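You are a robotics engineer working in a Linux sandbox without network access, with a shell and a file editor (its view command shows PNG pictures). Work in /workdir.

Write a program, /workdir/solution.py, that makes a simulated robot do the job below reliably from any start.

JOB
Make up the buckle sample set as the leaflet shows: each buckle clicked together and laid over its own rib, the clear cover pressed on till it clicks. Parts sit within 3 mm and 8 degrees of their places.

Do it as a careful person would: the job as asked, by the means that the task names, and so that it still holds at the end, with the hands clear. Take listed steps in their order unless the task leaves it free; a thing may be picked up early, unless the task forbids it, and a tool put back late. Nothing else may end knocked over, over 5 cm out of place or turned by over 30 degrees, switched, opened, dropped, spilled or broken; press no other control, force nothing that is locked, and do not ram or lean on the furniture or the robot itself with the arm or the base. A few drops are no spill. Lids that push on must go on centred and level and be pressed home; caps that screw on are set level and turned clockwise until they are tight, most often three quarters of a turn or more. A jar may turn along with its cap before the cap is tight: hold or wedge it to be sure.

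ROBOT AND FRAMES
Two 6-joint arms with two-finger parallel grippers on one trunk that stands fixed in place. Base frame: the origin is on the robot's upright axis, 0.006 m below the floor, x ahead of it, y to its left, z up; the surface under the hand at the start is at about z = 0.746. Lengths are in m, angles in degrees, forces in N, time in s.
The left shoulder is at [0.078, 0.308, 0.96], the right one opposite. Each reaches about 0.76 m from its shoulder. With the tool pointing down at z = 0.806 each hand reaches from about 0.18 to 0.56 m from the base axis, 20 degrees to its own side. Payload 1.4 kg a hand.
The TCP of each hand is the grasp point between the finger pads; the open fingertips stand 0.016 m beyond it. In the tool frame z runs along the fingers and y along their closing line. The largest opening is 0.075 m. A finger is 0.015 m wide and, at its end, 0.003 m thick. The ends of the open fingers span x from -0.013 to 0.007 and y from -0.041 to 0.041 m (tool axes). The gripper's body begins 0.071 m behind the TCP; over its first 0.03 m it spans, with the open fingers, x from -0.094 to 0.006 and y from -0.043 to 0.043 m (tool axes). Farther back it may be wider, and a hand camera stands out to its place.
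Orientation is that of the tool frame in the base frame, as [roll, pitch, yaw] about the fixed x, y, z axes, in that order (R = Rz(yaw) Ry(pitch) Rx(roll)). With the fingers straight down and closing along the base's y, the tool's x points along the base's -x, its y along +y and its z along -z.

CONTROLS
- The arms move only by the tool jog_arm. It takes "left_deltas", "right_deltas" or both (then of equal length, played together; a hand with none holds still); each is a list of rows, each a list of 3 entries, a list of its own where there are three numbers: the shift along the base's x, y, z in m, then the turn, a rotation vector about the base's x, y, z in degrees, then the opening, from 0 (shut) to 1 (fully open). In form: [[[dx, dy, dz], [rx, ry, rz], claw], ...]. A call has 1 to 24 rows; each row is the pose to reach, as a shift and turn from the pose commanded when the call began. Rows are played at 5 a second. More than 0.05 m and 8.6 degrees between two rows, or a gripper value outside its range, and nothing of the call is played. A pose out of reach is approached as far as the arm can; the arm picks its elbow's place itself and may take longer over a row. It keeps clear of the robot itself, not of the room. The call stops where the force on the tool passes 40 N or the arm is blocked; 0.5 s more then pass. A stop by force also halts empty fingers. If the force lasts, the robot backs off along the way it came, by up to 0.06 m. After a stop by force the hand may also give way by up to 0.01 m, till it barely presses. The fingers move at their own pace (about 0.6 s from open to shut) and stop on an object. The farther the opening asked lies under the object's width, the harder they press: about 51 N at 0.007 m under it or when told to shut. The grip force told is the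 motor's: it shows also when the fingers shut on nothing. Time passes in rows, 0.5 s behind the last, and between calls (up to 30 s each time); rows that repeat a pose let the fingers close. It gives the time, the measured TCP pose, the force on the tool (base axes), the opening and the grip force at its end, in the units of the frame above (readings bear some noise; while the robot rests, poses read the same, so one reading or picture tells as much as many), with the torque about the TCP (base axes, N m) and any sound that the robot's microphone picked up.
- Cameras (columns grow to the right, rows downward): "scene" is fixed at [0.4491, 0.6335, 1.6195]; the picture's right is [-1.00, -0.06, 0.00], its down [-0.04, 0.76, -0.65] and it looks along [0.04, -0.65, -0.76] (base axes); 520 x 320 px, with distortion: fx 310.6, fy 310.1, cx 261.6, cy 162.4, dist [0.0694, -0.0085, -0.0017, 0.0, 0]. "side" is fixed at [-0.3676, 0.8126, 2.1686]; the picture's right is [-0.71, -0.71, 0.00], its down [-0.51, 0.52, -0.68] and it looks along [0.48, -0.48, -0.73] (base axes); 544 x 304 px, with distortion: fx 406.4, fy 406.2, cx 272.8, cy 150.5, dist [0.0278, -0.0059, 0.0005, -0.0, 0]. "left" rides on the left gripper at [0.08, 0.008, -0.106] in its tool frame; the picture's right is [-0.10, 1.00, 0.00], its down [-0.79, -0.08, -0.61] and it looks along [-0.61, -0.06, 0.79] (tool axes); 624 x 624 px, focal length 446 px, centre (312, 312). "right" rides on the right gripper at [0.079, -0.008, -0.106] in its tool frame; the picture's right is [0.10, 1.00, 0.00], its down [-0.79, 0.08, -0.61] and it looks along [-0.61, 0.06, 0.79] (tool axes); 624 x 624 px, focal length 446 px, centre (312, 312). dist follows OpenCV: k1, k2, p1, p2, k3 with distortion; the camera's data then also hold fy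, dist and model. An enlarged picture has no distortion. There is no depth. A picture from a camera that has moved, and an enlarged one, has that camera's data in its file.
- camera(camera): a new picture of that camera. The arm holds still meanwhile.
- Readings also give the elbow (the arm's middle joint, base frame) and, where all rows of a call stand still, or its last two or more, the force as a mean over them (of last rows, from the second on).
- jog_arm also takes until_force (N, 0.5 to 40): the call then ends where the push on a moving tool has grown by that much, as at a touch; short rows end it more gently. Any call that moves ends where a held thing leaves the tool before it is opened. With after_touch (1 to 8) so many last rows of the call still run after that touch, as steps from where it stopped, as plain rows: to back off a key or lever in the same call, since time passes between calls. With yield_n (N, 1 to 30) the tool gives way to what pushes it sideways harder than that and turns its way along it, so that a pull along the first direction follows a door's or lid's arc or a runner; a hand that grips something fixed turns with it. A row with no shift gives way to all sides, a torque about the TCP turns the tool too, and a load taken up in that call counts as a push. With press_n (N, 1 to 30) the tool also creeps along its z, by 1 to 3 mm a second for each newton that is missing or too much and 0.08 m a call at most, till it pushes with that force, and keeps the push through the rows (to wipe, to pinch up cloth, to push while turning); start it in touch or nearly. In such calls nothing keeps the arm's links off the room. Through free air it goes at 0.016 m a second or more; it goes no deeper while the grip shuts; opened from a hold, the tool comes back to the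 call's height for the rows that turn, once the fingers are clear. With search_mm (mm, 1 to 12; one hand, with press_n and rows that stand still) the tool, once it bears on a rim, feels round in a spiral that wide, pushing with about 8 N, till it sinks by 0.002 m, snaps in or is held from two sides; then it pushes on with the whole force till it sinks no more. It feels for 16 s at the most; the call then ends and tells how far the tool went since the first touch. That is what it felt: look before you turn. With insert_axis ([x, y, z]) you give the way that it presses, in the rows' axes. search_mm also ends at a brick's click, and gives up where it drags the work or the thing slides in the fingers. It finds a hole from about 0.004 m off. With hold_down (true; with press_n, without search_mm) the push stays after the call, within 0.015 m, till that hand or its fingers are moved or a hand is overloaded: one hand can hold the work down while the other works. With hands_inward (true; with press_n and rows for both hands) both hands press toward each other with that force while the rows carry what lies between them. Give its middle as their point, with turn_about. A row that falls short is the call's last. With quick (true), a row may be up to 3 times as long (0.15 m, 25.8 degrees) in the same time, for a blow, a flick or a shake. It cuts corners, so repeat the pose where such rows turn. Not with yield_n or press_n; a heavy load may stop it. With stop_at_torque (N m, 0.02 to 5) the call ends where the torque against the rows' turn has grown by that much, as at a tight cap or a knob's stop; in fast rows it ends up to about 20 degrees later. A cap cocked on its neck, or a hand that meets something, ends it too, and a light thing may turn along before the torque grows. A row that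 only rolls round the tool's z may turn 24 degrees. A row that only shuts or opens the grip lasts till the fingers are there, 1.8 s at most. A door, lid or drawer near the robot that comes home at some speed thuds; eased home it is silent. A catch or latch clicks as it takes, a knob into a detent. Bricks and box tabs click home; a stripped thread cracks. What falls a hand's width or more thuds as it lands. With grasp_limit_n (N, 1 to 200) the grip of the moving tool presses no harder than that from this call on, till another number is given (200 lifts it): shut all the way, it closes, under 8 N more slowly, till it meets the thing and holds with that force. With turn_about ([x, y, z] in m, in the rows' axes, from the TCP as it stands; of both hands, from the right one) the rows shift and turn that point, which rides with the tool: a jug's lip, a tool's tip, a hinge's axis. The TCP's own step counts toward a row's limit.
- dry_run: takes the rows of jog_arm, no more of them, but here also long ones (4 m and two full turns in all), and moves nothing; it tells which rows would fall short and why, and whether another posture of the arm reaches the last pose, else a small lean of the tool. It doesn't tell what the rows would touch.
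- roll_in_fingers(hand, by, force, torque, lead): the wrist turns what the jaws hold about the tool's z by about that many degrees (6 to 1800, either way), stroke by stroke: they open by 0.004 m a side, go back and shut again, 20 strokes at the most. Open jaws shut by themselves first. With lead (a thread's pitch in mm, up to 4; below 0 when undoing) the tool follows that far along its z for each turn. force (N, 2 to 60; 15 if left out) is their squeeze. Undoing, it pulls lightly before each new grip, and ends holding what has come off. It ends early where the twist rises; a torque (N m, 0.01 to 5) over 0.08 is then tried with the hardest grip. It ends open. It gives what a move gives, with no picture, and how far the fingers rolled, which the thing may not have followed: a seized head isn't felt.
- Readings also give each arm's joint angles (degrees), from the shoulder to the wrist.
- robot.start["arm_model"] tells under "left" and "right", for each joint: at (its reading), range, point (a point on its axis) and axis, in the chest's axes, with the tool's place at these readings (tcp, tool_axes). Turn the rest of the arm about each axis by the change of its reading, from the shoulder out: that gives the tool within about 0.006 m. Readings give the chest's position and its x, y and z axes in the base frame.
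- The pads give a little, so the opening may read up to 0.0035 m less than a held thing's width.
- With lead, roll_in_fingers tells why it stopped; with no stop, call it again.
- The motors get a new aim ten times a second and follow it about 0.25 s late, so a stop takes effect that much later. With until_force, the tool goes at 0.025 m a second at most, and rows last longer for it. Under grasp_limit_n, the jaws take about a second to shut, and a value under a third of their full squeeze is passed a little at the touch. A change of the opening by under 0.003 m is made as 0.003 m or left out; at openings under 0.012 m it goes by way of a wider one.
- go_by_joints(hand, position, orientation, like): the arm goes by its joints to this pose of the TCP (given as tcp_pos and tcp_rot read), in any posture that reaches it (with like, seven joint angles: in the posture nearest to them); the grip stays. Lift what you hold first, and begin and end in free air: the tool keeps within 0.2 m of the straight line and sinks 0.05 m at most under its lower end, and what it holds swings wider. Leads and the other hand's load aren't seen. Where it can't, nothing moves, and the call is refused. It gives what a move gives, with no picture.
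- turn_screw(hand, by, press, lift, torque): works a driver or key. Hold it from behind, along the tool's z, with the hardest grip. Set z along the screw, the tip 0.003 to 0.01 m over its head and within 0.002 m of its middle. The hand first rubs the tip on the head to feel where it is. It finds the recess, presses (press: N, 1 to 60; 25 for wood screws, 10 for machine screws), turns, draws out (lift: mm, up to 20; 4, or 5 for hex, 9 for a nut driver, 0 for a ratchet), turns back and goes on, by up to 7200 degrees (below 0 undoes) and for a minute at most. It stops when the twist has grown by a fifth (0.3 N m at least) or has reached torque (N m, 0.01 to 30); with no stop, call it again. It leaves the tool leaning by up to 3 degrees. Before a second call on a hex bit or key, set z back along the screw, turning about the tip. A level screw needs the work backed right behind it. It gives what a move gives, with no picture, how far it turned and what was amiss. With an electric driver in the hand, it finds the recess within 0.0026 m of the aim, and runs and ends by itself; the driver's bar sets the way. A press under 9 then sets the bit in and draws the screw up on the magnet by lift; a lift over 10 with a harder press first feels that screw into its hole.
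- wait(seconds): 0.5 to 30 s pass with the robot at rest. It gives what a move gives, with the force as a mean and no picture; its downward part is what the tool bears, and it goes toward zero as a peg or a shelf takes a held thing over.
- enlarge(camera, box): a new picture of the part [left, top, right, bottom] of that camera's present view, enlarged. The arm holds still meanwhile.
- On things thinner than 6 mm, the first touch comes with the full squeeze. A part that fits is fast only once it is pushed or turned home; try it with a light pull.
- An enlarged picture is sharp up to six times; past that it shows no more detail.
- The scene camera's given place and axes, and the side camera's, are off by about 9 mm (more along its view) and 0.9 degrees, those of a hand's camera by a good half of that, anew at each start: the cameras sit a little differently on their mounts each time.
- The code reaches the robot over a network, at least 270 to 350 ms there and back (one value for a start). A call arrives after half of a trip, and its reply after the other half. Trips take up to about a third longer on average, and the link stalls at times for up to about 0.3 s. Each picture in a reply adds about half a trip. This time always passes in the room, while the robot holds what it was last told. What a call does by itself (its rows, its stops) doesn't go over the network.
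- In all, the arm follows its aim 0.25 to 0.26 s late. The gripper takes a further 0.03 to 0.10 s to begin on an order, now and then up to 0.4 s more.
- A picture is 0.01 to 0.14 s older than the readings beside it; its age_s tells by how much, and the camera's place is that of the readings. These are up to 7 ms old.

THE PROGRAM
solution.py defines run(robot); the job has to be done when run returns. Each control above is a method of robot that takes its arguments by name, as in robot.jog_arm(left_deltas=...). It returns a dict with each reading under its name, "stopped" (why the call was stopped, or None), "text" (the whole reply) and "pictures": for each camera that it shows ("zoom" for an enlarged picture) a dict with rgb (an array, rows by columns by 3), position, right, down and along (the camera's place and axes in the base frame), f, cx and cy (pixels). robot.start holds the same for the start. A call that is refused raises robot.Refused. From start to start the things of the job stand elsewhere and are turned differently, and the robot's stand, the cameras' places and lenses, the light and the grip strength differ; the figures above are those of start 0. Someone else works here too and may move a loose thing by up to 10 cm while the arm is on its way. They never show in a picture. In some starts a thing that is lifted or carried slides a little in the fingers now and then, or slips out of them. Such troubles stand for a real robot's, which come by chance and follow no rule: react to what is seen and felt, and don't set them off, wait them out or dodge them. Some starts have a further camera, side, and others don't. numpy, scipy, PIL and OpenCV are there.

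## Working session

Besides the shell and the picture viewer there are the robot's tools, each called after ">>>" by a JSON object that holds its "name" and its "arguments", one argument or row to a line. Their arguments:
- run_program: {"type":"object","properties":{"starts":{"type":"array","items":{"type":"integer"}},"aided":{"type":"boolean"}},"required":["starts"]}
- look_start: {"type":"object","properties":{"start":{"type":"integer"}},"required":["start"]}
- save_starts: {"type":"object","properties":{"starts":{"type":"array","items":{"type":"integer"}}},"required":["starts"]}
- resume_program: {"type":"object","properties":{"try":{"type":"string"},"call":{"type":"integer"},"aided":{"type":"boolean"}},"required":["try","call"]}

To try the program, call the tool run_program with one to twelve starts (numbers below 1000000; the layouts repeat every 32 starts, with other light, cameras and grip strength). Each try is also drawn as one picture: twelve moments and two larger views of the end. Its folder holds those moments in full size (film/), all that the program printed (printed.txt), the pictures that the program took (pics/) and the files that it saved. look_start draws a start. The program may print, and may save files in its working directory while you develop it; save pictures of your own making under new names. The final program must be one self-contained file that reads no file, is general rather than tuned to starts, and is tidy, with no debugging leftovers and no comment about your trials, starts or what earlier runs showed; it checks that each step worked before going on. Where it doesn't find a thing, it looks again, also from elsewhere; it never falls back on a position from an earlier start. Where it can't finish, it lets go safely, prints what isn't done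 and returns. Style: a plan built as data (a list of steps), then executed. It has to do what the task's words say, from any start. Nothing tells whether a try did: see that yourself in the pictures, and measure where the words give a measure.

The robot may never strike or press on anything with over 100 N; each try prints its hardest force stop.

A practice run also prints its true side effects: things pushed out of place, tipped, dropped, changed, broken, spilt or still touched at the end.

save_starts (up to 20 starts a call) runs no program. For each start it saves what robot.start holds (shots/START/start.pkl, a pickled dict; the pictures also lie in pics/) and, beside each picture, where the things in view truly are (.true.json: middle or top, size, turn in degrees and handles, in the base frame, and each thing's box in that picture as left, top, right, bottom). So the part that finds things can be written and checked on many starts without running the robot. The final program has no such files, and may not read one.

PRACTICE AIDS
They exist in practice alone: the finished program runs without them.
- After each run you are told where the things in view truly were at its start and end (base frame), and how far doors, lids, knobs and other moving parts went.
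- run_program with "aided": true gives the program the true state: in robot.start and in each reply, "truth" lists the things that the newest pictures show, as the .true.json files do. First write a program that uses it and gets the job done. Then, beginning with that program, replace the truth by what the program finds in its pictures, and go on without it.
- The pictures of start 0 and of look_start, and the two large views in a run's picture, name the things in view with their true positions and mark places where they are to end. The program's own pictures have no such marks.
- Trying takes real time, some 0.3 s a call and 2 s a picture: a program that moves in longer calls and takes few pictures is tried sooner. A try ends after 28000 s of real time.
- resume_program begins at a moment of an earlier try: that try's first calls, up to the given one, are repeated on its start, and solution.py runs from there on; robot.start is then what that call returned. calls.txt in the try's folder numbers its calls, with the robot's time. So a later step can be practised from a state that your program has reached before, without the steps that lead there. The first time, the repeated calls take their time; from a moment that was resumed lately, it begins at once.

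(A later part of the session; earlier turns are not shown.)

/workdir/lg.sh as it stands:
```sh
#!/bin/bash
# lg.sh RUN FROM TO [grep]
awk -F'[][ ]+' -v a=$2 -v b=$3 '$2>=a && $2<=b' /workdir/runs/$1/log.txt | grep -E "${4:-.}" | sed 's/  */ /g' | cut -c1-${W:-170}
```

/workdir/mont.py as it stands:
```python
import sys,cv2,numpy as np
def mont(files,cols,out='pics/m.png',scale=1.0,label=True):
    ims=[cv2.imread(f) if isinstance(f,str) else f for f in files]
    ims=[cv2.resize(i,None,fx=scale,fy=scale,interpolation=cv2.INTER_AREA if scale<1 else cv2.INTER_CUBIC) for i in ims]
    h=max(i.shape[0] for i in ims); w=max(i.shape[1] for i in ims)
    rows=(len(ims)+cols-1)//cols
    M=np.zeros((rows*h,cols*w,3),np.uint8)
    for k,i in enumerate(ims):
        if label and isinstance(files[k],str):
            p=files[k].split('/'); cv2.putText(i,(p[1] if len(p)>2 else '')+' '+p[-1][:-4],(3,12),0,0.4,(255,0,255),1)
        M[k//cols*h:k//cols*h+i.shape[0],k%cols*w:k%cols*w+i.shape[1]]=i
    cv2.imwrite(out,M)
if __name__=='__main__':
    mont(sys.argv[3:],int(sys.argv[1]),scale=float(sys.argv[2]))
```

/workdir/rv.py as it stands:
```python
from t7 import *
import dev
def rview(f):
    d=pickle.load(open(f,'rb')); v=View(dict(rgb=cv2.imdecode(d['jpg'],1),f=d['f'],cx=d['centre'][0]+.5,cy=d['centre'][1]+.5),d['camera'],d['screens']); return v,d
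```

```bash
cd /workdir && cat src/b_fit.py src/c_shapes.py
```

```text
# ---------------------------------------------------------------- pictures and edge fitting

GRAZING = 0.22                                      # a face seen flatter than this mirrors the room


class View:
    """A picture without distortion and the pose of its camera."""

    def __init__(self, picture, camera=None, screens=()):
        self.rgb = picture["rgb"].astype(np.float32)
        self.f = picture["f"]
        self.centre = np.array([picture["cx"], picture["cy"]]) - 0.5
        self.camera = camera_pose(picture) if camera is None else camera
        self.eye = self.camera[:3, 3]
        self.size = np.array(self.rgb.shape[1::-1])
        self.screens = list(screens)                # (solids, pose) of what hides the room
        if picture.get("dist") is not None:
            K = np.array([[self.f, 0, self.centre[0]], [0, self.f, self.centre[1]], [0, 0, 1]])
            lens = K.copy()
            lens[1, 1] = picture.get("fy", self.f)
            self.rgb = cv2.undistort(self.rgb, lens, np.array(picture["dist"], float), None, K)

    def bare(self):
        """The same view with nothing marked as hidden."""
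        view = copy.copy(self)
        view.screens = []
        return view

    def project(self, points):
        c = (np.asarray(points) - self.eye) @ self.camera[:3, :3]
        return self.centre + self.f * c[..., :2] / np.maximum(c[..., 2:], 1)

    def box(self, point, radius):
        """The part of the picture that shows `radius` mm round a point."""
        half = self.size / 2 * min(2 * radius * self.f / norm(point - self.eye) / self.size.min(), 1)
        middle = np.clip(self.project(point), half, self.size - half)
        return [int(round(v)) for v in np.r_[middle - half, middle + half]]

    def shows(self, points, screens=(), border=4):
        pixels = self.project(points)
        seen = ((pixels > border) & (pixels < self.size - 1 - border)).all(1)
        for solids, X in self.screens + list(screens):
            back = inv(X)
            seen &= ~crossed(solids, apply(back, self.eye), apply(back, points), -1.2, 10)
        return seen


def camera_pose(picture):
    axes = np.column_stack([picture["right"], picture["down"], picture["along"]])
    return pose(Rotation.from_matrix(axes).as_matrix(), 1000 * np.array(picture["position"]))


def take_view(robot, name, camera, point=None, radius=None, screens=()):
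    """A new view; with a point, enlarged so that it shows `radius` mm round it."""
    if point is None:
        picture = robot.camera(camera=name)["pictures"][name]
    else:
        box = View(robot.start["pictures"][name], camera).box(point, radius)
        picture = robot.enlarge(camera=name, box=box)["pictures"]["zoom"]
    return View(picture, camera, screens)


def sample(image, pixels):
    pixels = pixels.astype(np.float32)
    return cv2.remap(image, pixels[..., 0], pixels[..., 1], cv2.INTER_LINEAR,
                     borderMode=cv2.BORDER_REPLICATE)


def hull(points):
    return np.unique(ConvexHull(points).equations.round(4), axis=0)


def prism(polygon, z0, z1):
    return hull([(x, y, z) for x, y in polygon for z in (z0, z1)])


def rect(x0, x1, y0, y1):
    return [(x0, y0), (x1, y0), (x1, y1), (x0, y1)]


def mirrored(points):
    return [(-x, y) for x, y in points[::-1]]


def crossed(solids, eye, points, shrink, reach):
    """Whether each ray from the eye, `reach` times as far as its point, meets a convex solid."""
    hit = np.zeros(len(points), bool)
    for planes in solids:
        slope = (points - eye) @ planes[:, :3].T
        slope[np.abs(slope) < 1e-9] = 1e-9
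        t = -(planes[:, :3] @ eye + planes[:, 3] + shrink) / slope
        enters = np.maximum(np.where(slope < 0, t, 0).max(1), 0)
        hit |= enters < np.minimum(np.where(slope > 0, t, reach).min(1), reach)
    return hit


class Shape:
    """Points along a thing's edges, with the convex solids that hide some of them from view.

    Each edge has a `tone`, a mix of red, green and blue that rises outward where the edge is part
    of the outline. With `inner` 1 an edge also counts where it hides more of the thing itself,
    with 2 also where it is only a crease; there the picture darkens outward. `hue` is the way
    that the colour, apart from its brightness, changes outward across the outline; it is heeded
    only where the picture is darker than `palest`.
    """

    def __init__(self, spacing, hue=(0, 0, 0), palest=300):
        self.spacing, self.hue, self.palest = spacing, np.array(hue, float), palest
        self.solids, self.rows = [], np.zeros((0, 17))

    def edge(self, a, b, face, side, tone, fillet=0.0, inner=0):
        a, b = np.array(a, float), np.array(b, float)
        count = max(1, int(round(norm(b - a) / self.spacing)))
        points = a + np.outer((np.arange(count) + 0.5) / count, b - a)
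        rest = np.r_[unit(b - a), face, side, tone, fillet, inner]
        self.rows = np.vstack([self.rows, np.hstack([points, np.tile(rest, (count, 1))])])

    def rim(self, polygon, z, up, tone, fillet=0.0, inner=0, closed=True):
        """Level edges round an anticlockwise polygon (clockwise for a hole)."""
        for a, b in zip(polygon, polygon[1:] + polygon[:1] * closed):
            side = unit(np.array([b[1] - a[1], a[0] - b[0], 0.0]))
            self.edge((*a, z), (*b, z), (0, 0, up), side, tone, fillet, inner)

    def posts(self, corners, z0, z1, tone, fillet):
        middle = np.mean(corners, axis=0)
        for corner in corners:
            sx, sy = np.sign(corner - middle)
            self.edge((*corner, z0 + 1), (*corner, z1 - 1), (sx, 0, 0), (0, sy, 0), tone, fillet)

    def box(self, corners, z0, z1, tone, fillet):
        self.rim(corners, z1, 1, tone, fillet)
        self.rim(corners, z0, -1, tone, fillet)
        self.posts(corners, z0, z1, tone, fillet)

    def rise(self, inner, outer, around, tone, outline=True):
        """How much a step between colours looks like an edge; shadows change no hue, so count less."""
        change, grey = outer - inner, unit(around + 1)
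        tint = change - grey * (change * grey).sum(-1, keepdims=True)
        heed = outline * np.clip((self.palest - (inner + outer)[..., 1] / 2) / 40, 0, 1)
        return (change * tone).sum(-1) + heed * np.maximum(tint @ self.hue, 0)

    def seen_from(self, view, X, screens):
        """Visible edge points, their directions, outward normals, tones and two flags.

        These tell whether a point is on the outline, and whether only a sliver of its face shows.
        """
        points, along, face, side, tone = (self.rows[:, i:i + 3] for i in range(0, 15, 3))
        fillet, inner = self.rows[:, 15], self.rows[:, 16]
        eye = apply(inv(X), view.eye)
        rays = unit(points - eye)
        across = np.cross(along, rays)
        out = unit(across)
        facing = -np.array([(rays * face).sum(1), (rays * side).sum(1)])
        crease = facing[0] * facing[1] > 0
        mirrors = (facing.max(0) > 0.025) & (facing.max(0) < GRAZING)
        outward = side + face * np.where(crease, -1, 1)[:, None]
        out *= np.where((out * outward).sum(1) < 0, -1, 1)[:, None]
        keep = (~crease | (inner > 1)) & (norm(across, axis=1) > 0.3) & ~mirrors
        keep &= view.shows(apply(X, points), screens)
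        keep[keep] = ~crossed(self.solids, eye, points[keep], 0.1, 1)
        backed = np.zeros((3, len(points)), bool)   # whether more of the thing lies just outside
        for row, beyond in zip(backed, (0.15, 0.9, 1.5)):
            row[keep] = crossed(self.solids, eye, (points + beyond * out)[keep], 0, 10)
        outline = keep & ~crease & ~backed[0] & ~backed[1]
        keep &= outline | (inner > 0) & backed[2]
        sliver = crossed(self.solids, eye, (points - 2 * out - 8.5 * rays)[keep], 0, 1)
        tone = np.where(outline[:, None], tone, -0.5)
        rounding = np.where(crease, 0, fillet * (1 - (out * outward).sum(1)))
        points = points + out * rounding[:, None] - (0.3 * fillet * crease)[:, None] * (face + side)
        return points[keep], along[keep], out[keep], tone[keep], outline[keep], sliver


class Group(Shape):
    """Shapes that are fitted as one; each member is a shape, its pose and what may hide it."""

    def __init__(self, members, hue=(0, 0, 0)):
        super().__init__(1, hue)
        self.members = members

    def seen_from(self, view, X, screens):
        seen = []
        for shape, place, hiders in self.members:
            hiders = [(solids, X @ at) for solids, at in hiders]
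            points, along, out, *rest = shape.seen_from(view, X @ place, hiders + screens)
            seen.append((apply(place, points), along @ place[:3, :3].T, out @ place[:3, :3].T, *rest))
        return [np.concatenate(column) for column in zip(*seen)]


def find_edges(view, shape, X, reach, screens=()):
    """Looks across each visible edge point, `reach` mm either way, for the step in the picture.

    Gives the points, their normals, the steps' offsets and contrasts, sharp pixels per mm and
    the outline flags.
    """
    points, along, out, tone, outline, sliver = shape.seen_from(view, X, screens)
    if len(points) < 8:
        return None
    pixels = view.project(apply(X, points))
    tangent = unit(view.project(apply(X, points + 0.1 * along)) - pixels)
    normal = (view.project(apply(X, points + 0.1 * out)) - pixels) / 0.1
    normal -= tangent * (normal * tangent).sum(1, keepdims=True)
    scale = np.maximum(norm(normal, axis=1), 1e-3)
    half = int(np.clip(reach * np.median(scale), 3, 70))
    steps = np.arange(-half - 3, half + 4)
    lines = pixels[:, None] + steps[None, :, None] * unit(normal)[:, None]
    colours = sum(sample(view.rgb, lines + k * tangent[:, None]) for k in (-2, -1, 0, 1, 2)) / 5
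    colours = cv2.GaussianBlur(colours, (9, 1), 0.7 + half / 40, borderType=cv2.BORDER_REPLICATE)
    mean = cv2.blur(colours, (13, 1), borderType=cv2.BORDER_REPLICATE)
    slope = shape.rise(colours[:, 1:-3], colours[:, 3:-1], mean[:, 2:-2], tone[:, None], outline[:, None])
    light = mean[:, 3:-3].max(2) + 25
    before, here, after = slope[:, :-2], slope[:, 1:-1], slope[:, 2:]
    contrast = np.where((here >= before) & (here > after), np.maximum(here, 0) / light, 0)
    lit = (colours * tone[:, None]).sum(2)          # an outline is the first step out of the thing
    risen = outline[:, None] * (lit - np.minimum.accumulate(lit, axis=1))[:, :-6] / light
    likely = np.exp(-(steps[3:-3] / half) ** 2) / (1 + (risen / 0.25) ** 4)
    best = np.arange(len(points)), (contrast * likely).argmax(1)
    fine = 0.5 * (after - before)[best] / np.maximum((2 * here - before - after)[best], 1e-6)
    found = (best[1] - half + np.clip(fine, -0.5, 0.5)) / scale
    return points, out, found, contrast[best], scale / np.where(sliver, 4, 1), outline


class Fit:
    """The pose of a shape that best explains a view, starting from a guess.

    `spread` is how far the pose may be expected to lie from `prior`, along and about its own axes.
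    `score` is the share of the visible edges that were found where the pose puts them; `merit`
    also weighs their contrast, to choose between fits; `evidence` grows with their number too.
    """

    def __init__(self, view, shape, guess, spread, reaches, screens=(), prior=None):
        self.pose, self.score, self.merit, self.evidence, self.count = guess, 0.0, 0.0, 0.0, 0
        prior = guess if prior is None else prior
        stiffness = np.diag(1 / np.square(np.array(spread, float)))
        for reach in reaches:
            edges = find_edges(view, shape, self.pose, reach, screens)
            if edges is None:
                return
            points, out, found, contrast, scale, outline = edges
            trust = np.minimum(contrast / max(np.median(contrast), 0.03), 1) ** 2
            trust *= np.where(outline, 1, 0.5)
            A = np.hstack([out, np.radians(np.cross(points, out))])
            pull = stiffness @ offset(self.pose, prior)
            step = np.zeros(6)
            for softness in (1.0, 0.5, 0.3, 0.2, 0.2):
                miss = (found - A @ step) / np.maximum(softness * reach, 0.6 / scale)
                weight = trust * scale ** 2 / (1 + miss ** 2) ** 2 / (2 + 3 * reach ** 2)
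                information = A.T @ (A * weight[:, None]) + stiffness
                step = np.linalg.solve(information, A.T @ (weight * found) + pull)
            self.pose = self.pose @ twist(step)
        edges = find_edges(view, shape, self.pose, 2.0, screens)
        if edges is not None:
            _, _, found, contrast, scale, outline = edges
            hits = np.abs(found) < np.maximum(0.5, 0.9 / scale)
            contrast = contrast / np.where(outline & shape.hue.any(), 4, 1)
            hits &= contrast > 0.025
            self.score, self.count = hits.sum() / max(len(hits), 70), len(hits)
            nearness = 1 / (1 + (found / np.maximum(0.7, 1.2 / scale)) ** 4)
            total = np.sum(np.sqrt(contrast) * nearness * (1 + outline))
            self.merit, self.evidence = total / (self.count + 60), total / (len(shape.rows) + 60)

    def unless(self, other):
        """This fit, unless the other is better: much better, if it lies far off and no flatter."""
        flatter = slope_of(other.pose) < slope_of(self.pose) - 5
        leap = 0 if flatter else min(norm(offset(self.pose, other.pose)), 10)
        better = other.score > self.score and other.evidence > self.evidence * (1 + 0.03 * leap)
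        return other if better else self
# ---------------------------------------------------------------- the things

class Buckle:
    """Sizes of one buckle; housing and tongue share their origin, the middle of the mouth."""

    FRAME = 25.7                                    # length of the tongue's frame

    def __init__(self, colour, strap, height, length, rib_x, tone, *hue):
        self.colour, self.strap, self.height, self.length = colour, strap, height, length
        self.tone, self.hue, self.width, self.prongs = tone, hue, strap + 9, length - 15.4
        self.seat = shift(rib_x, -4.08, DECK)       # its place on the base
        self.slot_y, self.rib_height = length - 8, height - 2
        half, y = strap / 2 - 0.35, self.seat[1, 3] + self.slot_y
        self.rib = rect(rib_x - half, rib_x + half, y - 2.37, y + 2.37)


FLANGE, DECK = 3.73, 11.6                           # heights of the base's two steps
ROOF, KNOB = 32.4, 46.6                             # heights of the cover and of its knob
BUCKLES = [Buckle("red", 25, 12, 40, -69.1, (-0.3, 1, 0), (-3, 3, 0)),
           Buckle("green", 32, 13, 44, -8.6, (1, -0.3, 0), (3.5, -4, 0.5)),
           Buckle("black", 40, 15, 49, 60.45, (0.5, 0.5, -0.1), (1.5, 1.5, -2), 115)]


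def housing_shape(b):
    shape, e, L, H = Shape(1.2, *b.hue), b.width / 2, b.length, b.height + 0.2
    near, far, waist, slant = (L - 16.4) / 3, L - 14.9, e - 6, L / 12
    side = [(e, 0), (e, near), (waist + 0.7, near + slant - 0.5), (waist, near + slant + 1.5),
            (waist, far - slant - 2.7), (waist + 0.9, far - slant - 0.5), (e, far), (e, L)]
    shape.rim(side + mirrored(side), H, 1, b.tone, 1.0)
    foot = [(e - 3.5, 0)] + side                    # the mouth's thin lip is left out
    shape.rim(foot + mirrored(foot), 0, -1, b.tone, 1.0, closed=False)
    shape.posts(rect(-e, e, 0, L), 0, H, b.tone, 1.0)
    shape.rim(rect(3.9 - e, e - 3.9, L - 11.25, L - 4.75)[::-1], H, 1, b.tone, 0.3, inner=1)
    halves = (side[:3], [(waist, near), (waist, far)], side[5:7] + [(e, L - 11.25)],
              [(e, L - 4.75), (e, L)])
    shape.solids = [prism(half + mirrored(half), 0, H) for half in halves]
    shape.solids += [prism(rect(s * (e - 3.9), s * e, far, L), 0, H) for s in (1, -1)]
    return shape


def tongue_shape(b):
    shape, e, L, H, low = Shape(1.2, *b.hue), b.width / 2, b.prongs, b.height - 0.1, 2.65
    frame, barb = rect(-e, e, -b.FRAME, 0), 0.38 * L
    shape.box(frame, 0, H, b.tone, 0.7)
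    shape.rim(rect(4 - e, e - 4, 4.9 - b.FRAME, -6.7)[::-1], H, 1, b.tone, 0.5, inner=1)
    prong = [(e - 3.35, 0), (e - 3.35, barb), (e - 0.95, barb), (e - 1.35, 0.615 * L),
             (e - 5.15, L - 0.7), (e - 7.45, L - 1), (e - 6.2, barb), (e - 6.2, 0)]
    guide = [(2.4, 0), (2.4, L - 4.05), (1, L)]
    guide += mirrored(guide)
    for line in (prong, mirrored(prong), guide):
        shape.rim(line, H - low, 1, b.tone, 0.2, closed=False)
        shape.rim(line, low, -1, b.tone, 0.2, closed=False)
    stem = rect(e - 6.2, e - 3.35, -1, barb + 1)
    pieces = guide, prong[2:7], mirrored(prong[2:7]), stem, mirrored(stem)
    shape.solids = [prism(frame, 0, H)] + [prism(piece, low, H - low) for piece in pieces]
    return shape


def base_shape():
    shape, tone = Shape(2.5, (1, 1, -2)), (0.15, 0.15, -1)
    flange, deck = rect(-102, 102, -53.95, 53.95), rect(-95.8, 95.8, -47.7, 47.7)
    shape.rim(flange, FLANGE, 1, tone)
    shape.rim(flange, FLANGE - 1.9, -1, tone)
    shape.rim(deck, DECK, 1, tone, inner=2)
    shape.solids = [prism(flange, FLANGE - 1.9, FLANGE), prism(deck, FLANGE - 1, DECK)]
    shape.spacing = 1.5
    for b in BUCKLES:
        shape.rim(b.rib, DECK + b.rib_height, 1, tone, 0.1, inner=2)
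        shape.solids += rib_shape(b).solids
    return shape


def rib_shape(b):
    """A rib's top, as it shows in the slot of its housing."""
    shape = Shape(1.0)
    shape.rim(b.rib, DECK + b.rib_height, 1, (-0.3, -0.3, -0.5), 0.1)
    shape.solids = [prism(b.rib, DECK - 1, DECK + b.rib_height)]
    return shape


def knob_shape():
    shape, knob = Shape(1.0), rect(-23.8, 23.8, -6.75, 6.75)
    shape.box(knob, ROOF - 1.35, KNOB, (0.7, 0.5, -0.4), 1.35)
    shape.solids = [prism(knob, ROOF - 1.35, KNOB)]
    return shape


def cover_shape():
    shape, walls, tone = knob_shape(), rect(-99.5, 99.5, -51.25, 51.25), (0.6, 0.6, -0.8)
    shape.spacing = 4.0
    shape.rim(walls, ROOF, 1, tone, 4.3)
    shape.rim(walls, 0, -1, tone, 0.3)
    shape.posts(walls, 0, ROOF, tone, 4.0)
    return shape


def finger_shape(opening):
    """The outlines of both fingers, in the tool's frame."""
    shape, tone = Shape(1.0), (0.5, 0.5, -0.2)
    for s in (1, -1):
        def at(x, y, z):
            return x, s * (opening / 2 + y), z
        inner = [at(5.26, 0.25, TIP), at(-7.15, 0, 14.54), at(-33.2, 1, -16), at(-53.7, 2.6, -38)]
        outer = [inner[0], at(5.26, 3.1, TIP), at(5.83, 7.63, -11.75), at(6.18, 23.3, -50)]
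        for i in range(3):
            shape.spacing = 2.0 if i else 1.0
            shape.edge(*inner[i:i + 2], (0, -s, 0), (-0.8, 0, 0.6) if i else (0, 0, 1), tone)
            shape.edge(*outer[i:i + 2], (1, 0, 0), (0, s, 0.2) if i else (0, 0, 1), tone)
    return shape


def hand_solids(opening):
    solids = [prism(rect(-94, 6, -75, 75), -100, -64)]
    sections = (TIP, 5.3, -7, 0, 3), (-12, 6, -30, 0.5, 7.6), (-70, 6, -84, 2, 32)
    for s in (1, -1):
        rings = [[(x, s * (opening / 2 + y), z) for x in (front, back) for y in (inner, outer)]
                 for z, front, back, inner, outer in sections]
        solids += [hull(rings[0] + rings[1]), hull(rings[1] + rings[2])]
    return solids


def hand_points(opening):
    """Points on the fingers, the gripper's body and the camera, in the tool's frame."""
    finger = [(x, y, TIP) for x in (5.3, -7) for y in (0, 3)]
    finger += [(-20, 0, 0), (-20, 6, 0), (6, 8, -12), (-35, 9, -16), (-55, 18, -38), (6, 18, -38)]
    fingers = [(x, s * (opening / 2 + y), z) for x, y, z in finger for s in (1, -1)]
    body = list(itertools.product((-94, 6), (-50, 50), (-70, -100)))
    return np.vstack([fingers, body, (80, 0, -106) + 20 * np.vstack([np.eye(3), -np.eye(3)])])


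def hold(x, y, z, yaw, tilt):
    """The tool's pose with its pads at x, y, its tips at height z and its camera behind `yaw`."""
    T = rz(yaw) @ ry(-tilt) @ DOWN @ shift(1, 0, 5 - TIP)
    return shift(x, y, z - apply(T, [(5.3, 0, TIP), (-7, 0, TIP - 1.5)])[:, 2].min()) @ T


Grip = namedtuple("Grip", "x y z yaw width fine")   # `fine`: fit for setting the thing in its seat


class Thing:
    """A part of the set: its shape, the box round it, the ways to grip it and where it lies."""

    def __init__(self, name, colour, shape, low, high, grips, host=None, seat=None, period=360):
        self.name, self.colour, self.shape, self.grips = name, colour, shape, grips
        self.host, self.seat, self.period = host, seat, period      # `seat`: its pose on the host
        self.low, self.high = np.array([*low, 0.0]), np.array(high, float)
        self.middle = (self.low + self.high) * (0.5, 0.5, 0)
        self.radius = norm(self.middle - self.low)
        xs, ys = (np.linspace(a, b, int((b - a) / 30) + 2) for a, b in zip(low, high))
        self.underside = np.array([(x, y, 0) for x in xs for y in ys])
        self.place, self.carrier = None, None       # its pose in the room, or on the carrier
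        self.found, self.hands = False, list(SIDE)  # `hands`: those that may set it in its seat
        self.steepest = 50                          # how far the hand may tilt to take it
        leans = [shift(z=7) @ turn(axis, angle) for axis in (0, 1) for angle in (-22, 22)]
        self.fallen = [(shape, stance) for stance in [shift(z=12), *leans]]     # propped on other things

    @property
    def pose(self):
        return self.carrier.pose @ self.place if self.carrier else self.place

    @property
    def spot(self):
        return apply(self.pose, self.middle)

    def put(self, X, carrier=None):
        self.place, self.carrier = inv(carrier.pose) @ X if carrier else X, carrier
        self.found = True

    def at(self, spot, yaw, stance=np.eye(4)):
        return shift(*spot) @ rz(yaw) @ stance @ shift(*-self.middle)

    def rides(self, other):
        return self is other or isinstance(self.carrier, Thing) and self.carrier.rides(other)

    def distance(self, points):
        """How far these points lie beside it, seen from above."""
        local = apply(inv(level(self.pose)), points)
        return np.maximum(self.low - local, local - self.high)[..., :2].max(-1)


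def make_base():
    ribs = [(apply(b.seat, [0, b.slot_y, 3]), b.strap - 0.7) for b in BUCKLES]
    grips = [Grip(*rib, yaw, length if yaw % 180 else 4.7, True)
             for rib, length in ribs for yaw in (0, 90, 180, 270)]
    return Thing("base", "white", base_shape(), (-102, -54), (102, 54, 25), grips)


def make_housing(b, base):
    grips = [Grip(0, b.slot_y - 1, 3.5, yaw, b.width, yaw == 90) for yaw in (90, 270)]
    grips += [Grip(0, b.length / 2, 3, yaw, b.length, False) for yaw in (0, 180)]
    return Thing(b.colour + " housing", b.colour, housing_shape(b), (-b.width / 2, 0),
                 (b.width / 2, b.length, b.height), grips, base, b.seat)


def make_tongue(b, housing):
    grips = [Grip(0, -14, 3.5, yaw, b.width, yaw == 90) for yaw in (90, 270)]
    tongue = Thing(b.colour + " tongue", b.colour, tongue_shape(b), (-b.width / 2, -b.FRAME),
                   (b.width / 2, b.prongs, b.height), grips, housing, shift(y=-b.prongs - 3.5) @ rx(-0.5))
    tongue.hands = ["right"]
    return tongue


def make_cover(base):
    grips = [Grip(0, 0, ROOF + 3, yaw, 47.6, True) for yaw in (90, 270)]
    grips += [Grip(0, 0, ROOF + 3, yaw, 13.5, False) for yaw in (0, 180)]
    cover = Thing("cover", "blue", cover_shape(), (-99.5, -51.25), (99.5, 51.25, KNOB), grips,
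                  base, shift(z=FLANGE + 2.5) @ ry(-1.2), period=180)
    cover.hands, cover.fallen = ["right"], [(knob_shape(), shift(z=8))]
    return cover
```

```bash
cd /workdir && cat crop.py miss.py | head -60; cat exp/trace.py; python3 mont.py 3 1 runs/046_start90/v042.jpg runs/046_start90/v047.jpg runs/046_start90/v050.jpg runs/046_start90/v068.jpg runs/046_start90/v069.jpg runs/046_start90/v078.jpg; ./lg.sh 046_start90 0 100 | grep -v inch | cut -c1-160 | tail -50
```

```text
from rv import *
import sys
def crop(v,S,X,scr,size=700,gamma=.6,dots=True):
    P,o,dd,c,s,ol=find_edges(v,S,X,2.0,scr); allp=v.project(apply(X,S.rows[:,:3])); lo,hi=allp.min(0)-12,allp.max(0)+12; k=size/(hi-lo).max()
    img=cv2.warpAffine((255*(np.clip(v.rgb[...,::-1],0,255)/255)**gamma).astype(np.uint8),np.array([[k,0,-lo[0]*k],[0,k,-lo[1]*k]]),(size,size),flags=cv2.INTER_CUBIC)
    hit=(np.abs(dd)<np.maximum(.5,.9/s))&(c>.025*(1+3*S.hue.any()*ol))
    for p,q,h in zip(v.project(apply(X,P)),v.project(apply(X,P+o*dd[:,None])),hit):
        if dots: cv2.circle(img,tuple(int(a) for a in (p-lo)*k),1,(0,255,0) if h else (255,0,255),-1)
        if dots and not h: cv2.line(img,tuple(int(a) for a in (p-lo)*k),tuple(int(a) for a in (q-lo)*k),(255,0,0))
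    return img
if __name__=='__main__':
    ims=[]
    for f in sorted(sum((glob.glob(a) for a in sys.argv[2:]),[])):
        v,d=rview(f)
        for n,X,scr,sc in d['fits']:
            if sys.argv[1] in n:
                F=Fit(v,TH[n].shape,X,(8,8,8,5,5,5),(3,2,1,1),scr); ims.append(crop(v,TH[n].shape,F.pose,scr)); cv2.putText(ims[-1],f'{f[5:]} {n} {F.score:.2f}',(3,15),0,.5,(255,0,0))
    mont.mont(ims,3 if len(ims)>4 else 2)
from rv import *
import sys
ims=[]; k=float(sys.argv[1])
for f in sys.argv[2:]:
    v,d=rview(f); img=cv2.resize((255*(v.rgb[...,::-1]/255)**.8).astype(np.uint8),None,fx=k,fy=k,interpolation=cv2.INTER_CUBIC)
    for n,X,scr,sc in d['fits']:
        if sc<.35 or n=='?': continue
        S=TH[n].shape; X=Fit(v,S,X,(8,8,3,.7,.7,4) if n=='base' else (8,8,8,5,5,5),(3,2,1,1),scr).pose; P,o,dd,c,s,ol=find_edges(v,S,X,2.0,scr)
        hit=(np.abs(dd)<np.maximum(.5,.9/s))&(c>.025*(1+3*S.hue.any()*ol)); print(f,n,hit.mean().round(2),hit[ol].mean().round(2),np.percentile(c[ol],[10,50,90]))
        for p,q,h in zip(v.project(apply(X,P)),v.project(apply(X,P+o*dd[:,None])),hit):
            cv2.circle(img,tuple(int(a) for a in (p+.5)*k),1,(0,255,0) if h else (255,0,255),-1)
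            if not h: cv2.line(img,tuple(int(a) for a in (p+.5)*k),tuple(int(a) for a in (q+.5)*k),(255,0,0))
    ims.append(img[:int(img.shape[0]*.8)])
mont.mont(ims,2 if k>1 else 3)
# ---- development only: tracing, overlays, saved states
import pickle,time,io,traceback,sys
np.set_printoptions(precision=2,suppress=True,linewidth=200)
DBG=dict(n=0,calls=0,t=0,job=None,fits=[],view=None,truth={})
STOP_AFTER=globals().get('STOP_AFTER'); VERBOSE=globals().get('VERBOSE',0)
import builtins
def log(*a):
    with open('log.txt','a') as f: builtins.print(f"[{DBG['calls']:3d} {DBG['t']:4.0f}]",*a,file=f)
def print(*a): log('!!',*a); builtins.print(f"[{DBG['calls']}]",*[str(x)[:150] for x in a])
class Proxy:
    def __init__(s,r): s.r=r; s.start=r.start; s.Refused=r.Refused
    def __getattr__(s,k):
        def f(**kw):
            DBG['calls']+=1; r=getattr(s.r,k)(**kw); DBG['t']=r.get('time_s',DBG['t'])
            x=[l for l in r['text'].split('\n') if l and not l.startswith(('time_s','left_','right_','chest','stops so far','left joints allow','right joints allow'))] if k not in('camera','enlarge') else 0
            if x: log('   <',k,x)
            for t in r.get('truth') or []: DBG['truth'][t['name']]=t
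            return r
        return f
def flush():
    v=DBG['view']
    if v is None: return
    img=(255*(np.clip(v.rgb[...,::-1],0,255)/255)**.75).astype(np.uint8).copy(); y=12
    for name,S,X,scr,sc in DBG['fits']:
        P,_,_,_,o,_=S.seen_from(v,X,scr)
        for p,oo in zip(v.project(apply(X,P)),o): cv2.circle(img,tuple(int(a) for a in p*16),12,(255,0,255) if oo else (255,255,0),-1,cv2.LINE_AA,4)
        y+=14; cv2.putText(img,f'{name} {sc:.2f}',(3,y),0,.45,(255,0,0),1)
    cv2.imwrite(f"v{DBG['n']:03d}.jpg",img)
    pickle.dump(dict(jpg=cv2.imencode('.png',v.rgb.astype(np.uint8))[1],f=v.f,centre=v.centre,camera=v.camera,screens=v.screens,fits=[(f[0],f[2],f[3],f[4]) for f in DBG['fits']],state=DBG['vstate']),open(f"v{DBG['n']:03d}.pkl",'wb'))
    DBG['view']=None; DBG['fits']=[]
_take=take_view
def take_view(*a,**k):
    flush(); DBG['n']+=1; DBG['view']=_take(*a,**k); b=DBG['job'].bench
    DBG['vstate']=dict(z=b.z,things={t.name:(t.pose,getattr(t.carrier,'name',getattr(t.carrier,'hand',None)),t.found) for t in b.things if t.place is not None},arms={a.hand:(a.pose,a.width) for a in b.arms})
    return DBG['view']
_fit=Fit.__init__
def fit_init(s,view,shape,guess,spread,reaches,screens=(),prior=None):
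    _fit(s,view,shape,guess,spread,reaches,screens,prior)
    if view is DBG['view']:
        name=next((t.name for t in DBG['job'].bench.things if t.shape is shape),'base' if isinstance(shape,Group) else '?'); old=[f for f in DBG['fits'] if f[0]==name]
        if not old or old[0][4]<s.score: DBG['fits']=[f for f in DBG['fits'] if f[0]!=name]+[(name,shape,s.pose,screens,s.score)]; DBG['cnt',name]=s.count
Fit.__init__=fit_init
def scores(): return f"v{DBG['n']:03d} "+' '.join(f"{f[0]}:{f[4]:.2f}/{DBG['cnt',f[0]]}" for f in DBG['fits'])
def where(t):
    b=DBG['job'].bench
    if t.place is None: return None
    if t.seat is not None and b.base.distance(t.spot)<30: return 'seat'+str(offset(b.seat(t),t.pose))
    return str(np.r_[t.spot[:2],t.spot[2]-b.z,yaw_of(t.pose),slope_of(t.pose)].round(1))
def after(cls,name,fn):
    old=getattr(cls,name)
    def f(s,*a,**k):
        r='!'
        try: r=old(s,*a,**k); return r
        finally: fn(s,r,*a)
    setattr(cls,name,f)
after(Eyes,'locate',lambda s,r,arm,*t:log('  locate',arm.hand[0],scores(),where(t[-1])))
after(Eyes,'spot',lambda s,r,look,view,things:log('  spot',f"v{DBG['n']:03d}",'missing',[t.name for t in things if not t.found]))
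after(Eyes,'search',lambda s,r,view,t,spot,*a:sys._getframe(2).f_code.co_name in('spot','<dictcomp>') and log('    search',f"v{DBG['n']:03d}",t.name,spot.round(),round(r.score,2),r.count))
after(Eyes,'fit_base',lambda s,r,v:log('  fit_base',scores(),untwist(r.pose).round()))
after(Eyes,'map_table',lambda s,r:log('  cameras',[offset(camera_pose(s.robot.start['pictures'][n]),c)[3:] for n,c in s.cameras.items()]))
after(Eyes,'survey',lambda s,r,things:[log('   ',t.name,where(t)) for t in things])
after(Job,'watch',lambda s,r,arm:log('  watch',scores(),where(s.bench.load(arm)),'B',where(s.bench.base)))
after(Hands,'choose',lambda s,r,t,*a:log('  choose',t.name,r[0] and r!='!' and (r[0].arm.hand,'yaw',r[0].grip.yaw,'x',round(r[0].grip.x),'tilt',r[0].tilt,r[0].opening,None if r[1] is None else np.r_[r[1][:2,3],yaw_of(r[1])].round())))
after(Hands,'take',lambda s,r,t,g:log('  take width',round(g.arm.width,1),g.grip.width))
after(Hands,'drag',lambda s,r,t:log('  drag',r,where(t)))
after(Job,'inspect',lambda s,r:log('  inspect',*map(where,s.bench.housings.values())))
after(Arm,'land',lambda s,r,T,*a:log('  land',(s.pose-T)[:3,3],offset(T,s.pose)[3:],'F',s.force))
after(Arm,'grip',lambda s,r,o:o==0 and log('   grip',round(s.width,1)))
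if VERBOSE: after(Arm,'play',lambda s,r,p,*a:log('    P',s.hand[0],len(p),s.pose[:3,3].round(1),s.reading.round(0),'read-aim',s.reading-s.aim,s.force,s.reply[s.hand+'_wrist_torque']))
_tap=Arm.tap
def tap(s,step):
    q=s.joints; th=s.threshold[(step>0).astype(int),np.arange(6)]; L=sys._getframe(1).f_locals; lead=s.aim-s.reading; _tap(s,step)
    pickle.dump(dict(call=DBG['calls'],hand=s.hand,q=q,step=step,th=th,went=s.joints-q,lead=lead,F=s.force,**{k:L.get(k) for k in('miss','within','moves','too_high')}),open('taps.pkl','ab'))
Arm.tap=tap
_follow=Arm.follow
def follow(s,path):
    q0=s.joints; _follow(s,path); pickle.dump((s.hand,sys._getframe(1).f_code.co_name,q0,np.array(path),s.joints,s.reading-s.aim,s.force,s.reply[s.hand+'_wrist_torque']),open('moves.pkl','ab'))
Arm.follow=follow
_solve=solve_biases
def solve_biases(*a):
    r=_solve(*a); log('  biases',r[0],untwist(r[1]),'misfit',round(r[2],1),[round(a.mount_score,2) for a in DBG['job'].bench.arms]); return r
def objects(job): return [job,job.bench,job.eyes,job.hands,*job.bench.arms,*job.bench.things,job.bench.site,*BUCKLES]
SKIP=('pair','hands','robot','shape','grips','reply','seat','host','low','high','middle','radius','underside','period','fallen')
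def save(job):
    O=objects(job)
    class P(pickle.Pickler):
        def persistent_id(s,o): return next((i for i,x in enumerate(O) if x is o),None)
    lens={n:{k:(np.zeros(v.shape[:2]+(0,)) if k=='rgb' else v) for k,v in p.items()} for n,p in job.eyes.robot.start['pictures'].items()}
    with open(f"state_{DBG['calls']}.pkl",'wb') as f: P(f).dump(([{k:v for k,v in vars(o).items() if k not in SKIP} for o in O[:-3]],DBG['calls'],DBG['n'],lens))
def load(job):
    O=objects(job)
    class U(pickle.Unpickler):
        def persistent_load(s,i): return O[i]
    V,DBG['calls'],DBG['n'],lens=U(io.BytesIO(STATE)).load()
    for o,v in zip(O,V): vars(o).update(v)
    job.eyes.robot.start['pictures']={n:{**p,'rgb':np.zeros(p['rgb'].shape[:2]+(3,),np.uint8)} for n,p in lens.items()}
_plan=make_plan
def make_plan(job):
    DBG['job']=job
    if 'STATE' in globals(): load(job)
    def traced(step):
        def f():
            log('STEP',step.title,'cpu',round(time.process_time())); save(job); step.action()
            if STOP_AFTER and STOP_AFTER in step.title: raise KeyboardInterrupt
        return step._replace(action=f)
    if 'experiment' in globals(): experiment(job); raise KeyboardInterrupt
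    return [traced(s) for s in _plan(job)]
_run=run
def run(robot):
    p=Proxy(robot); t0=time.time()
    if 'STATE' in globals():
        class U(pickle.Unpickler):
            def persistent_load(s,i): return i
        lens=U(io.BytesIO(STATE)).load()[3]; p.start=dict(robot.start if 'left_width' in robot.start else robot.wait(seconds=.5))
        p.start['pictures']={n:{**q,'rgb':np.zeros(q['rgb'].shape[:2]+(3,),np.uint8)} for n,q in lens.items()}
    try: _run(p)
    except KeyboardInterrupt: pass
    except Exception: traceback.print_exc(file=sys.stdout)
    flush(); save(DBG['job']); log('END real',round(time.time()-t0),'cpu',round(time.process_time()))
[ 38 88] search v019 green housing [610. 80. 742.] 0.84 158
[ 38 88] search v019 green tongue [610. 80. 742.] 0.34 271
[ 38 88] search v019 red housing [610. 80. 742.] 0.38 139
[ 38 88] search v019 black housing [610. 80. 742.] 0.48 181
[ 38 88] search v019 red tongue [610. 80. 742.] 0.2 152
[ 38 88] search v019 black tongue [610. 80. 742.] 0.22 277
[ 39 88] search v020 black housing [486. 332. 742.] 0.91 181
[ 39 88] search v020 black tongue [486. 332. 742.] 0.29 233
[ 40 88] search v021 black housing [ 482. -432. 742.] 0.64 193
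[ 40 88] search v021 black tongue [ 482. -432. 742.] 0.86 220
[ 41 88] search v022 cover [186. 340. 742.] 0.36 320
[ 42 88] search v023 cover [486. 348. 742.] 0.54 162
[ 43 88] search v024 cover [638. -68. 742.] 0.68 258
[ 43 88] spot v024 missing []
[ 43 88] base [449.3 -89.8 0. -3.6 0. ]
[ 43 88] red housing [499.7 159.2 2.4 -50.6 1.2]
[ 43 88] green housing [ 607.5 78.9 1. -101.4 2. ]
[ 43 88] black housing [ 479.3 328.2 1.8 -110.6 1.8]
[ 43 88] red tongue [ 380.9 -212.6 0.5 -117.2 0.9]
[ 43 88] green tongue [ 590.7 -247.6 1.8 -69.3 0.7]
[ 43 88] black tongue [ 474.8 -443. 0.3 -79.7 0.2]
[ 43 88] cover [639.2 -68.8 1.2 91.6 1. ]
[ 43 88] STEP draw the base near cpu 23
[ 43 88] choose base ('right', 'yaw', 90, 'x', -9, 'tilt', 0, 55.3, None)
[ 46 115] locate r v025 base:0.82/380 [449.7 -88.7 -0. -3.5 0. ]
[ 48 122] land [-2.75 -3.29 -2.56] [-0.41 0.62 0.03] F [-0.9 -1.6 -0.2]
[ 49 123] grip 31.2
[ 50 123] take width 31.2 31.3
[ 57 143] locate r v027 base:1.00/210 [ 365.3 -0.8 0. -135.7 0.3]
[ 57 143] STEP lay the red housing over its rib cpu 26
[ 57 143] choose red housing ('left', 'yaw', 90, 'x', 0, 'tilt', 0, 58.0, None)
[ 61 156] locate l v028 red housing:0.97/127 [498.2 154.3 -3.3 -50.6 2.6]
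[ 63 163] land [1.22 0.66 1.68] [ 0.52 0.12 -0.41] F [ 0.2 -1. -0.1]
[ 64 165] grip 33.1
[ 65 165] take width 33.1 34
[ 68 173] watch v030 base:0.98/166 red housing:1.00/106 seat[-0.43 5.05 21.53 1.69 0. 0.26] B [ 365.3 0.2 -1.3 -136.1 0.1]
[ 70 177] watch v031 base:0.98/184 red housing:1.00/89 seat[ 0.22 0.23 0.79 -1.12 -0.35 -0.9 ] B [ 361.8 2.7 -1.5 -134.8 0.1]
[ 74 184] locate l v032 base:0.99/219 red housing:1.00/109 seat[-0.01 0.08 -0.01 -0.01 0. -0.78]
[ 74 184] STEP lay the green housing over its rib cpu 29
[ 74 184] choose green housing ('left', 'yaw', 90, 'x', 0, 'tilt', 32, 65.0, array([ 484., -14., -135.]))
[ 76 189] locate l v033 green housing:1.00/136 [ 604.1 72.9 -2.5 -101.8 0.6]
[ 76 189] take width 75.0 41
[ 76 189] choose green housing ('left', 'yaw', 90, 'x', 0, 'tilt', 32, 53.0, array([ 484., -14., -135.]))
[ 78 193] locate l v034 green housing:1.00/136 [ 604.6 74.1 -2.5 -101.7 0.4]
[ 84 207] land [-2.06 0.02 0.37] [0.21 0.09 0.11] F [ 3.5 -0.9 0.4]
[ 85 208] grip 40.0
[ 86 208] take width 40.0 41
[ 91 224] choose green housing ('right', 'yaw', 90, 'x', 0, 'tilt', 6, 65.0, None)
[ 96 238] locate r v036 green housing:1.00/156 [ 501.8 -26.3 -0.6 -134.9 0.5]
[100 248] land [-2.31 -1.58 -3.51] [0.87 0.39 0.09] F [ 0.5 -0.5 0.7]
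```

View /workdir/pics/m.png

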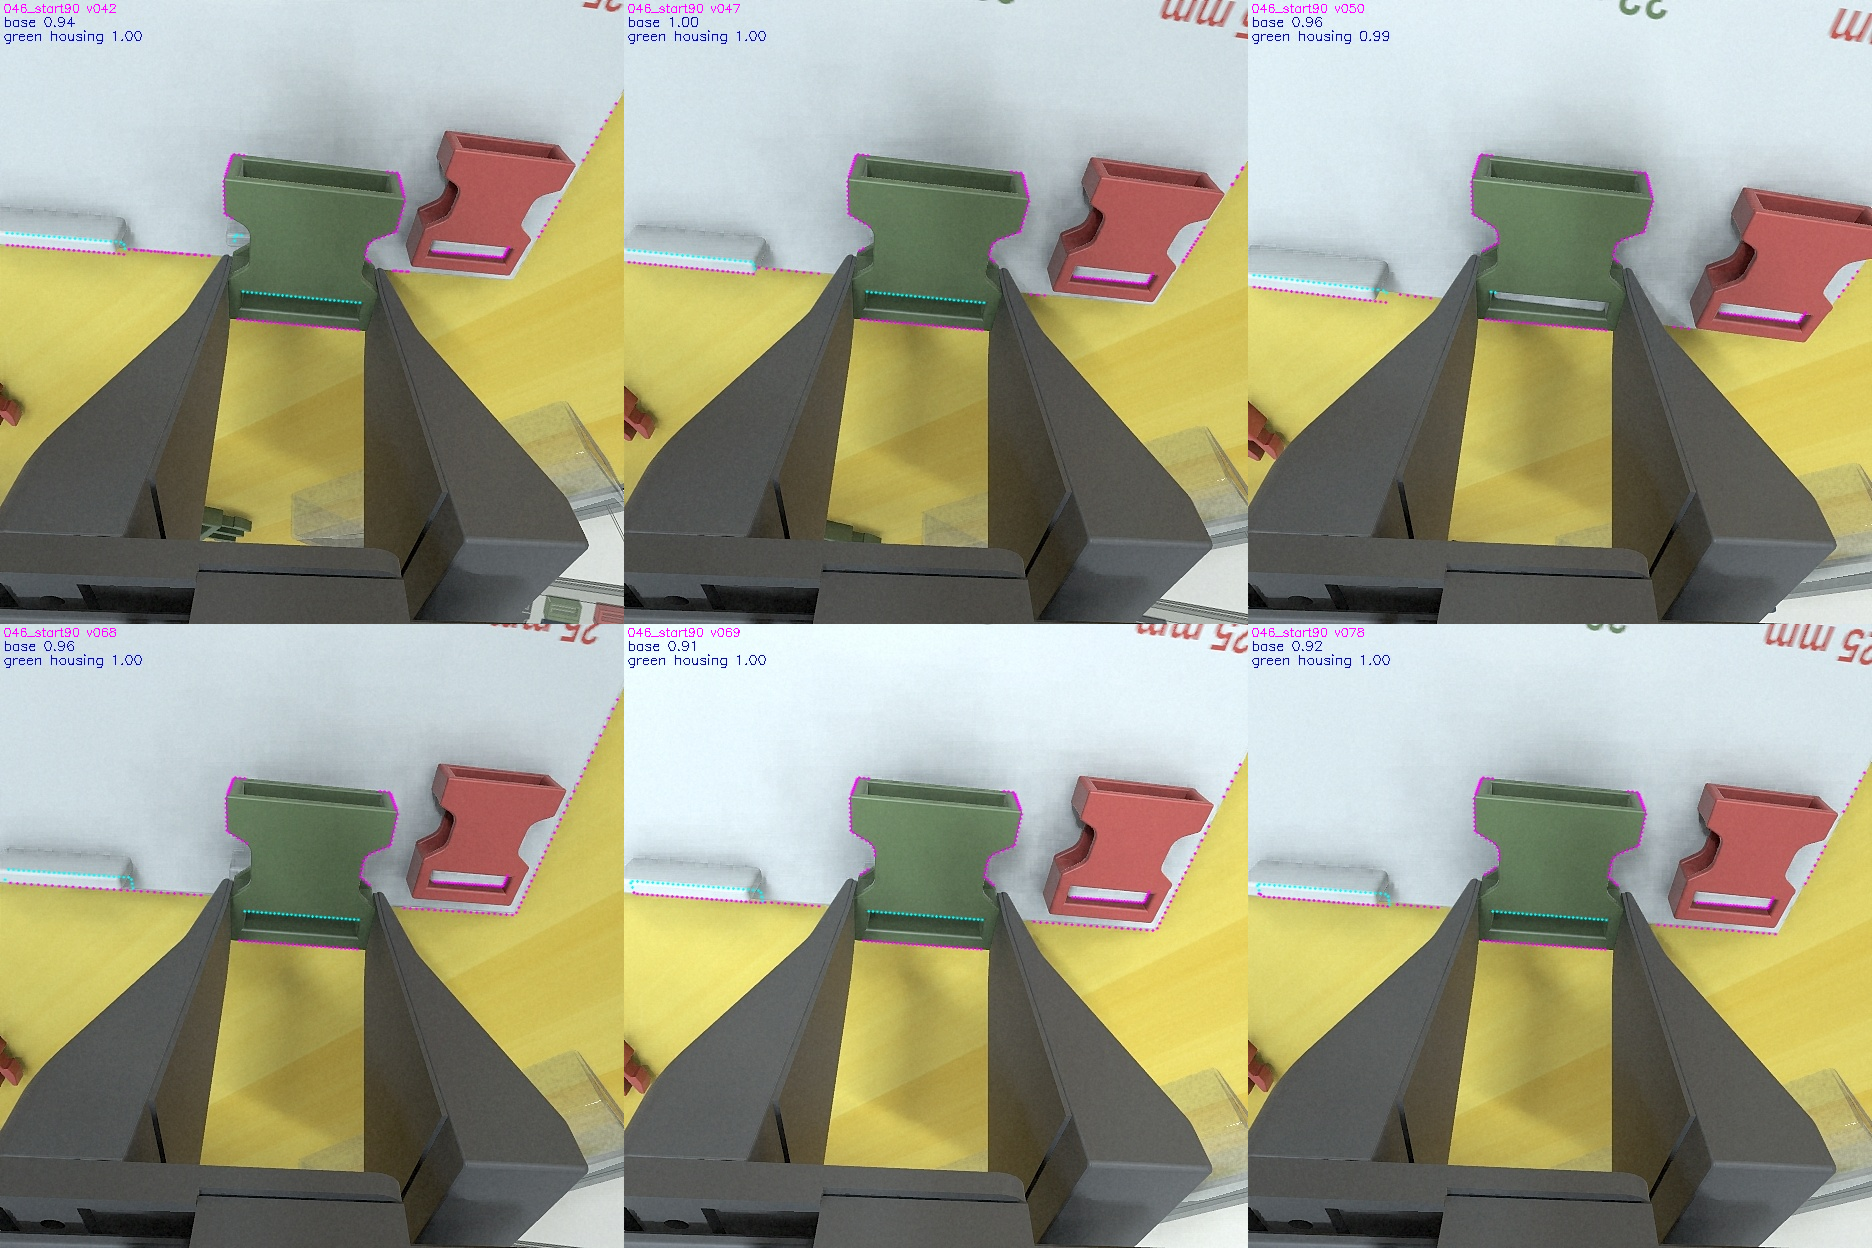

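```bash
cd /workdir && cat t29.py rv.py; ls runs | grep -E '^04[0-9]' | tr '\n' ' '; nproc; df -h . | tail -1
```

```text
# replay watch views of one thing: t29.py GLOB name
from rl import *
for run_ in sorted(glob.glob(sys.argv[1])):
    place=None
    for l in open(f'{run_}/log.txt'):
        m=re.search(r'watch v(\d+) \S+:([\d.]+)/\d+ '+sys.argv[2]+r':([\d.]+).*seat(\[.*?\]) B \[(.*)\]',l)
        if not m: continue
        v,d,E,arm=setup(f'{run_}/v{m[1]}.pkl'); t=BT[sys.argv[2]]
        if place is not None: t.place=place
        sc={}; _i=Fit.__init__
        def fi(s,view,shape,*a,**k): _i(s,view,shape,*a,**k); sc[id(s.pose)]=s; sc[shape]=max(sc.get(shape,0),s.score)
        Fit.__init__=fi; t0=time.time()
        try: E.check_base(v); f=sc[id(B.base.place)]; E.check_load(v,arm); place=t.place
        except Trouble as e: print(e); continue
        finally: Fit.__init__=_i
        print(run_[-2:],m[1],m[2],m[3],np.array(m[4][1:-1].split(),float).round(1),m[5].split()[2],'->',f'{f.score:.2f}/{f.count} {sc[t.shape]:.2f}',where(t)[4:],f'{B.base.pose[2,3]-B.z:.1f} {time.time()-t0:.1f}s')
from t7 import *
import dev
def rview(f):
    d=pickle.load(open(f,'rb')); v=View(dict(rgb=cv2.imdecode(d['jpg'],1),f=d['f'],cx=d['centre'][0]+.5,cy=d['centre'][1]+.5),d['camera'],d['screens']); return v,d
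040_start38 040_start52 040_start53 040_start54 040_start55 040_start56 040_start57 040_start58 041_start55 042_start58 042_start59 042_start60 042_start61 042_start62 042_start63 042_start64 042_start65 042_start66 042_start67 043_start64 044_start58 044_start68 044_start69 044_start70 044_start71 044_start72 044_start73 044_start74 044_start75 044_start76 045_start77 045_start78 045_start79 045_start80 045_start81 045_start82 045_start83 045_start84 045_start85 045_start86 045_start87 045_start90 046_start58 046_start78 046_start79 046_start88 046_start89 046_start90 046_start91 046_start92 046_start93 046_start94 046_start95 046_start96 2
/dev/vda        252G   12G   71G  14% /
```

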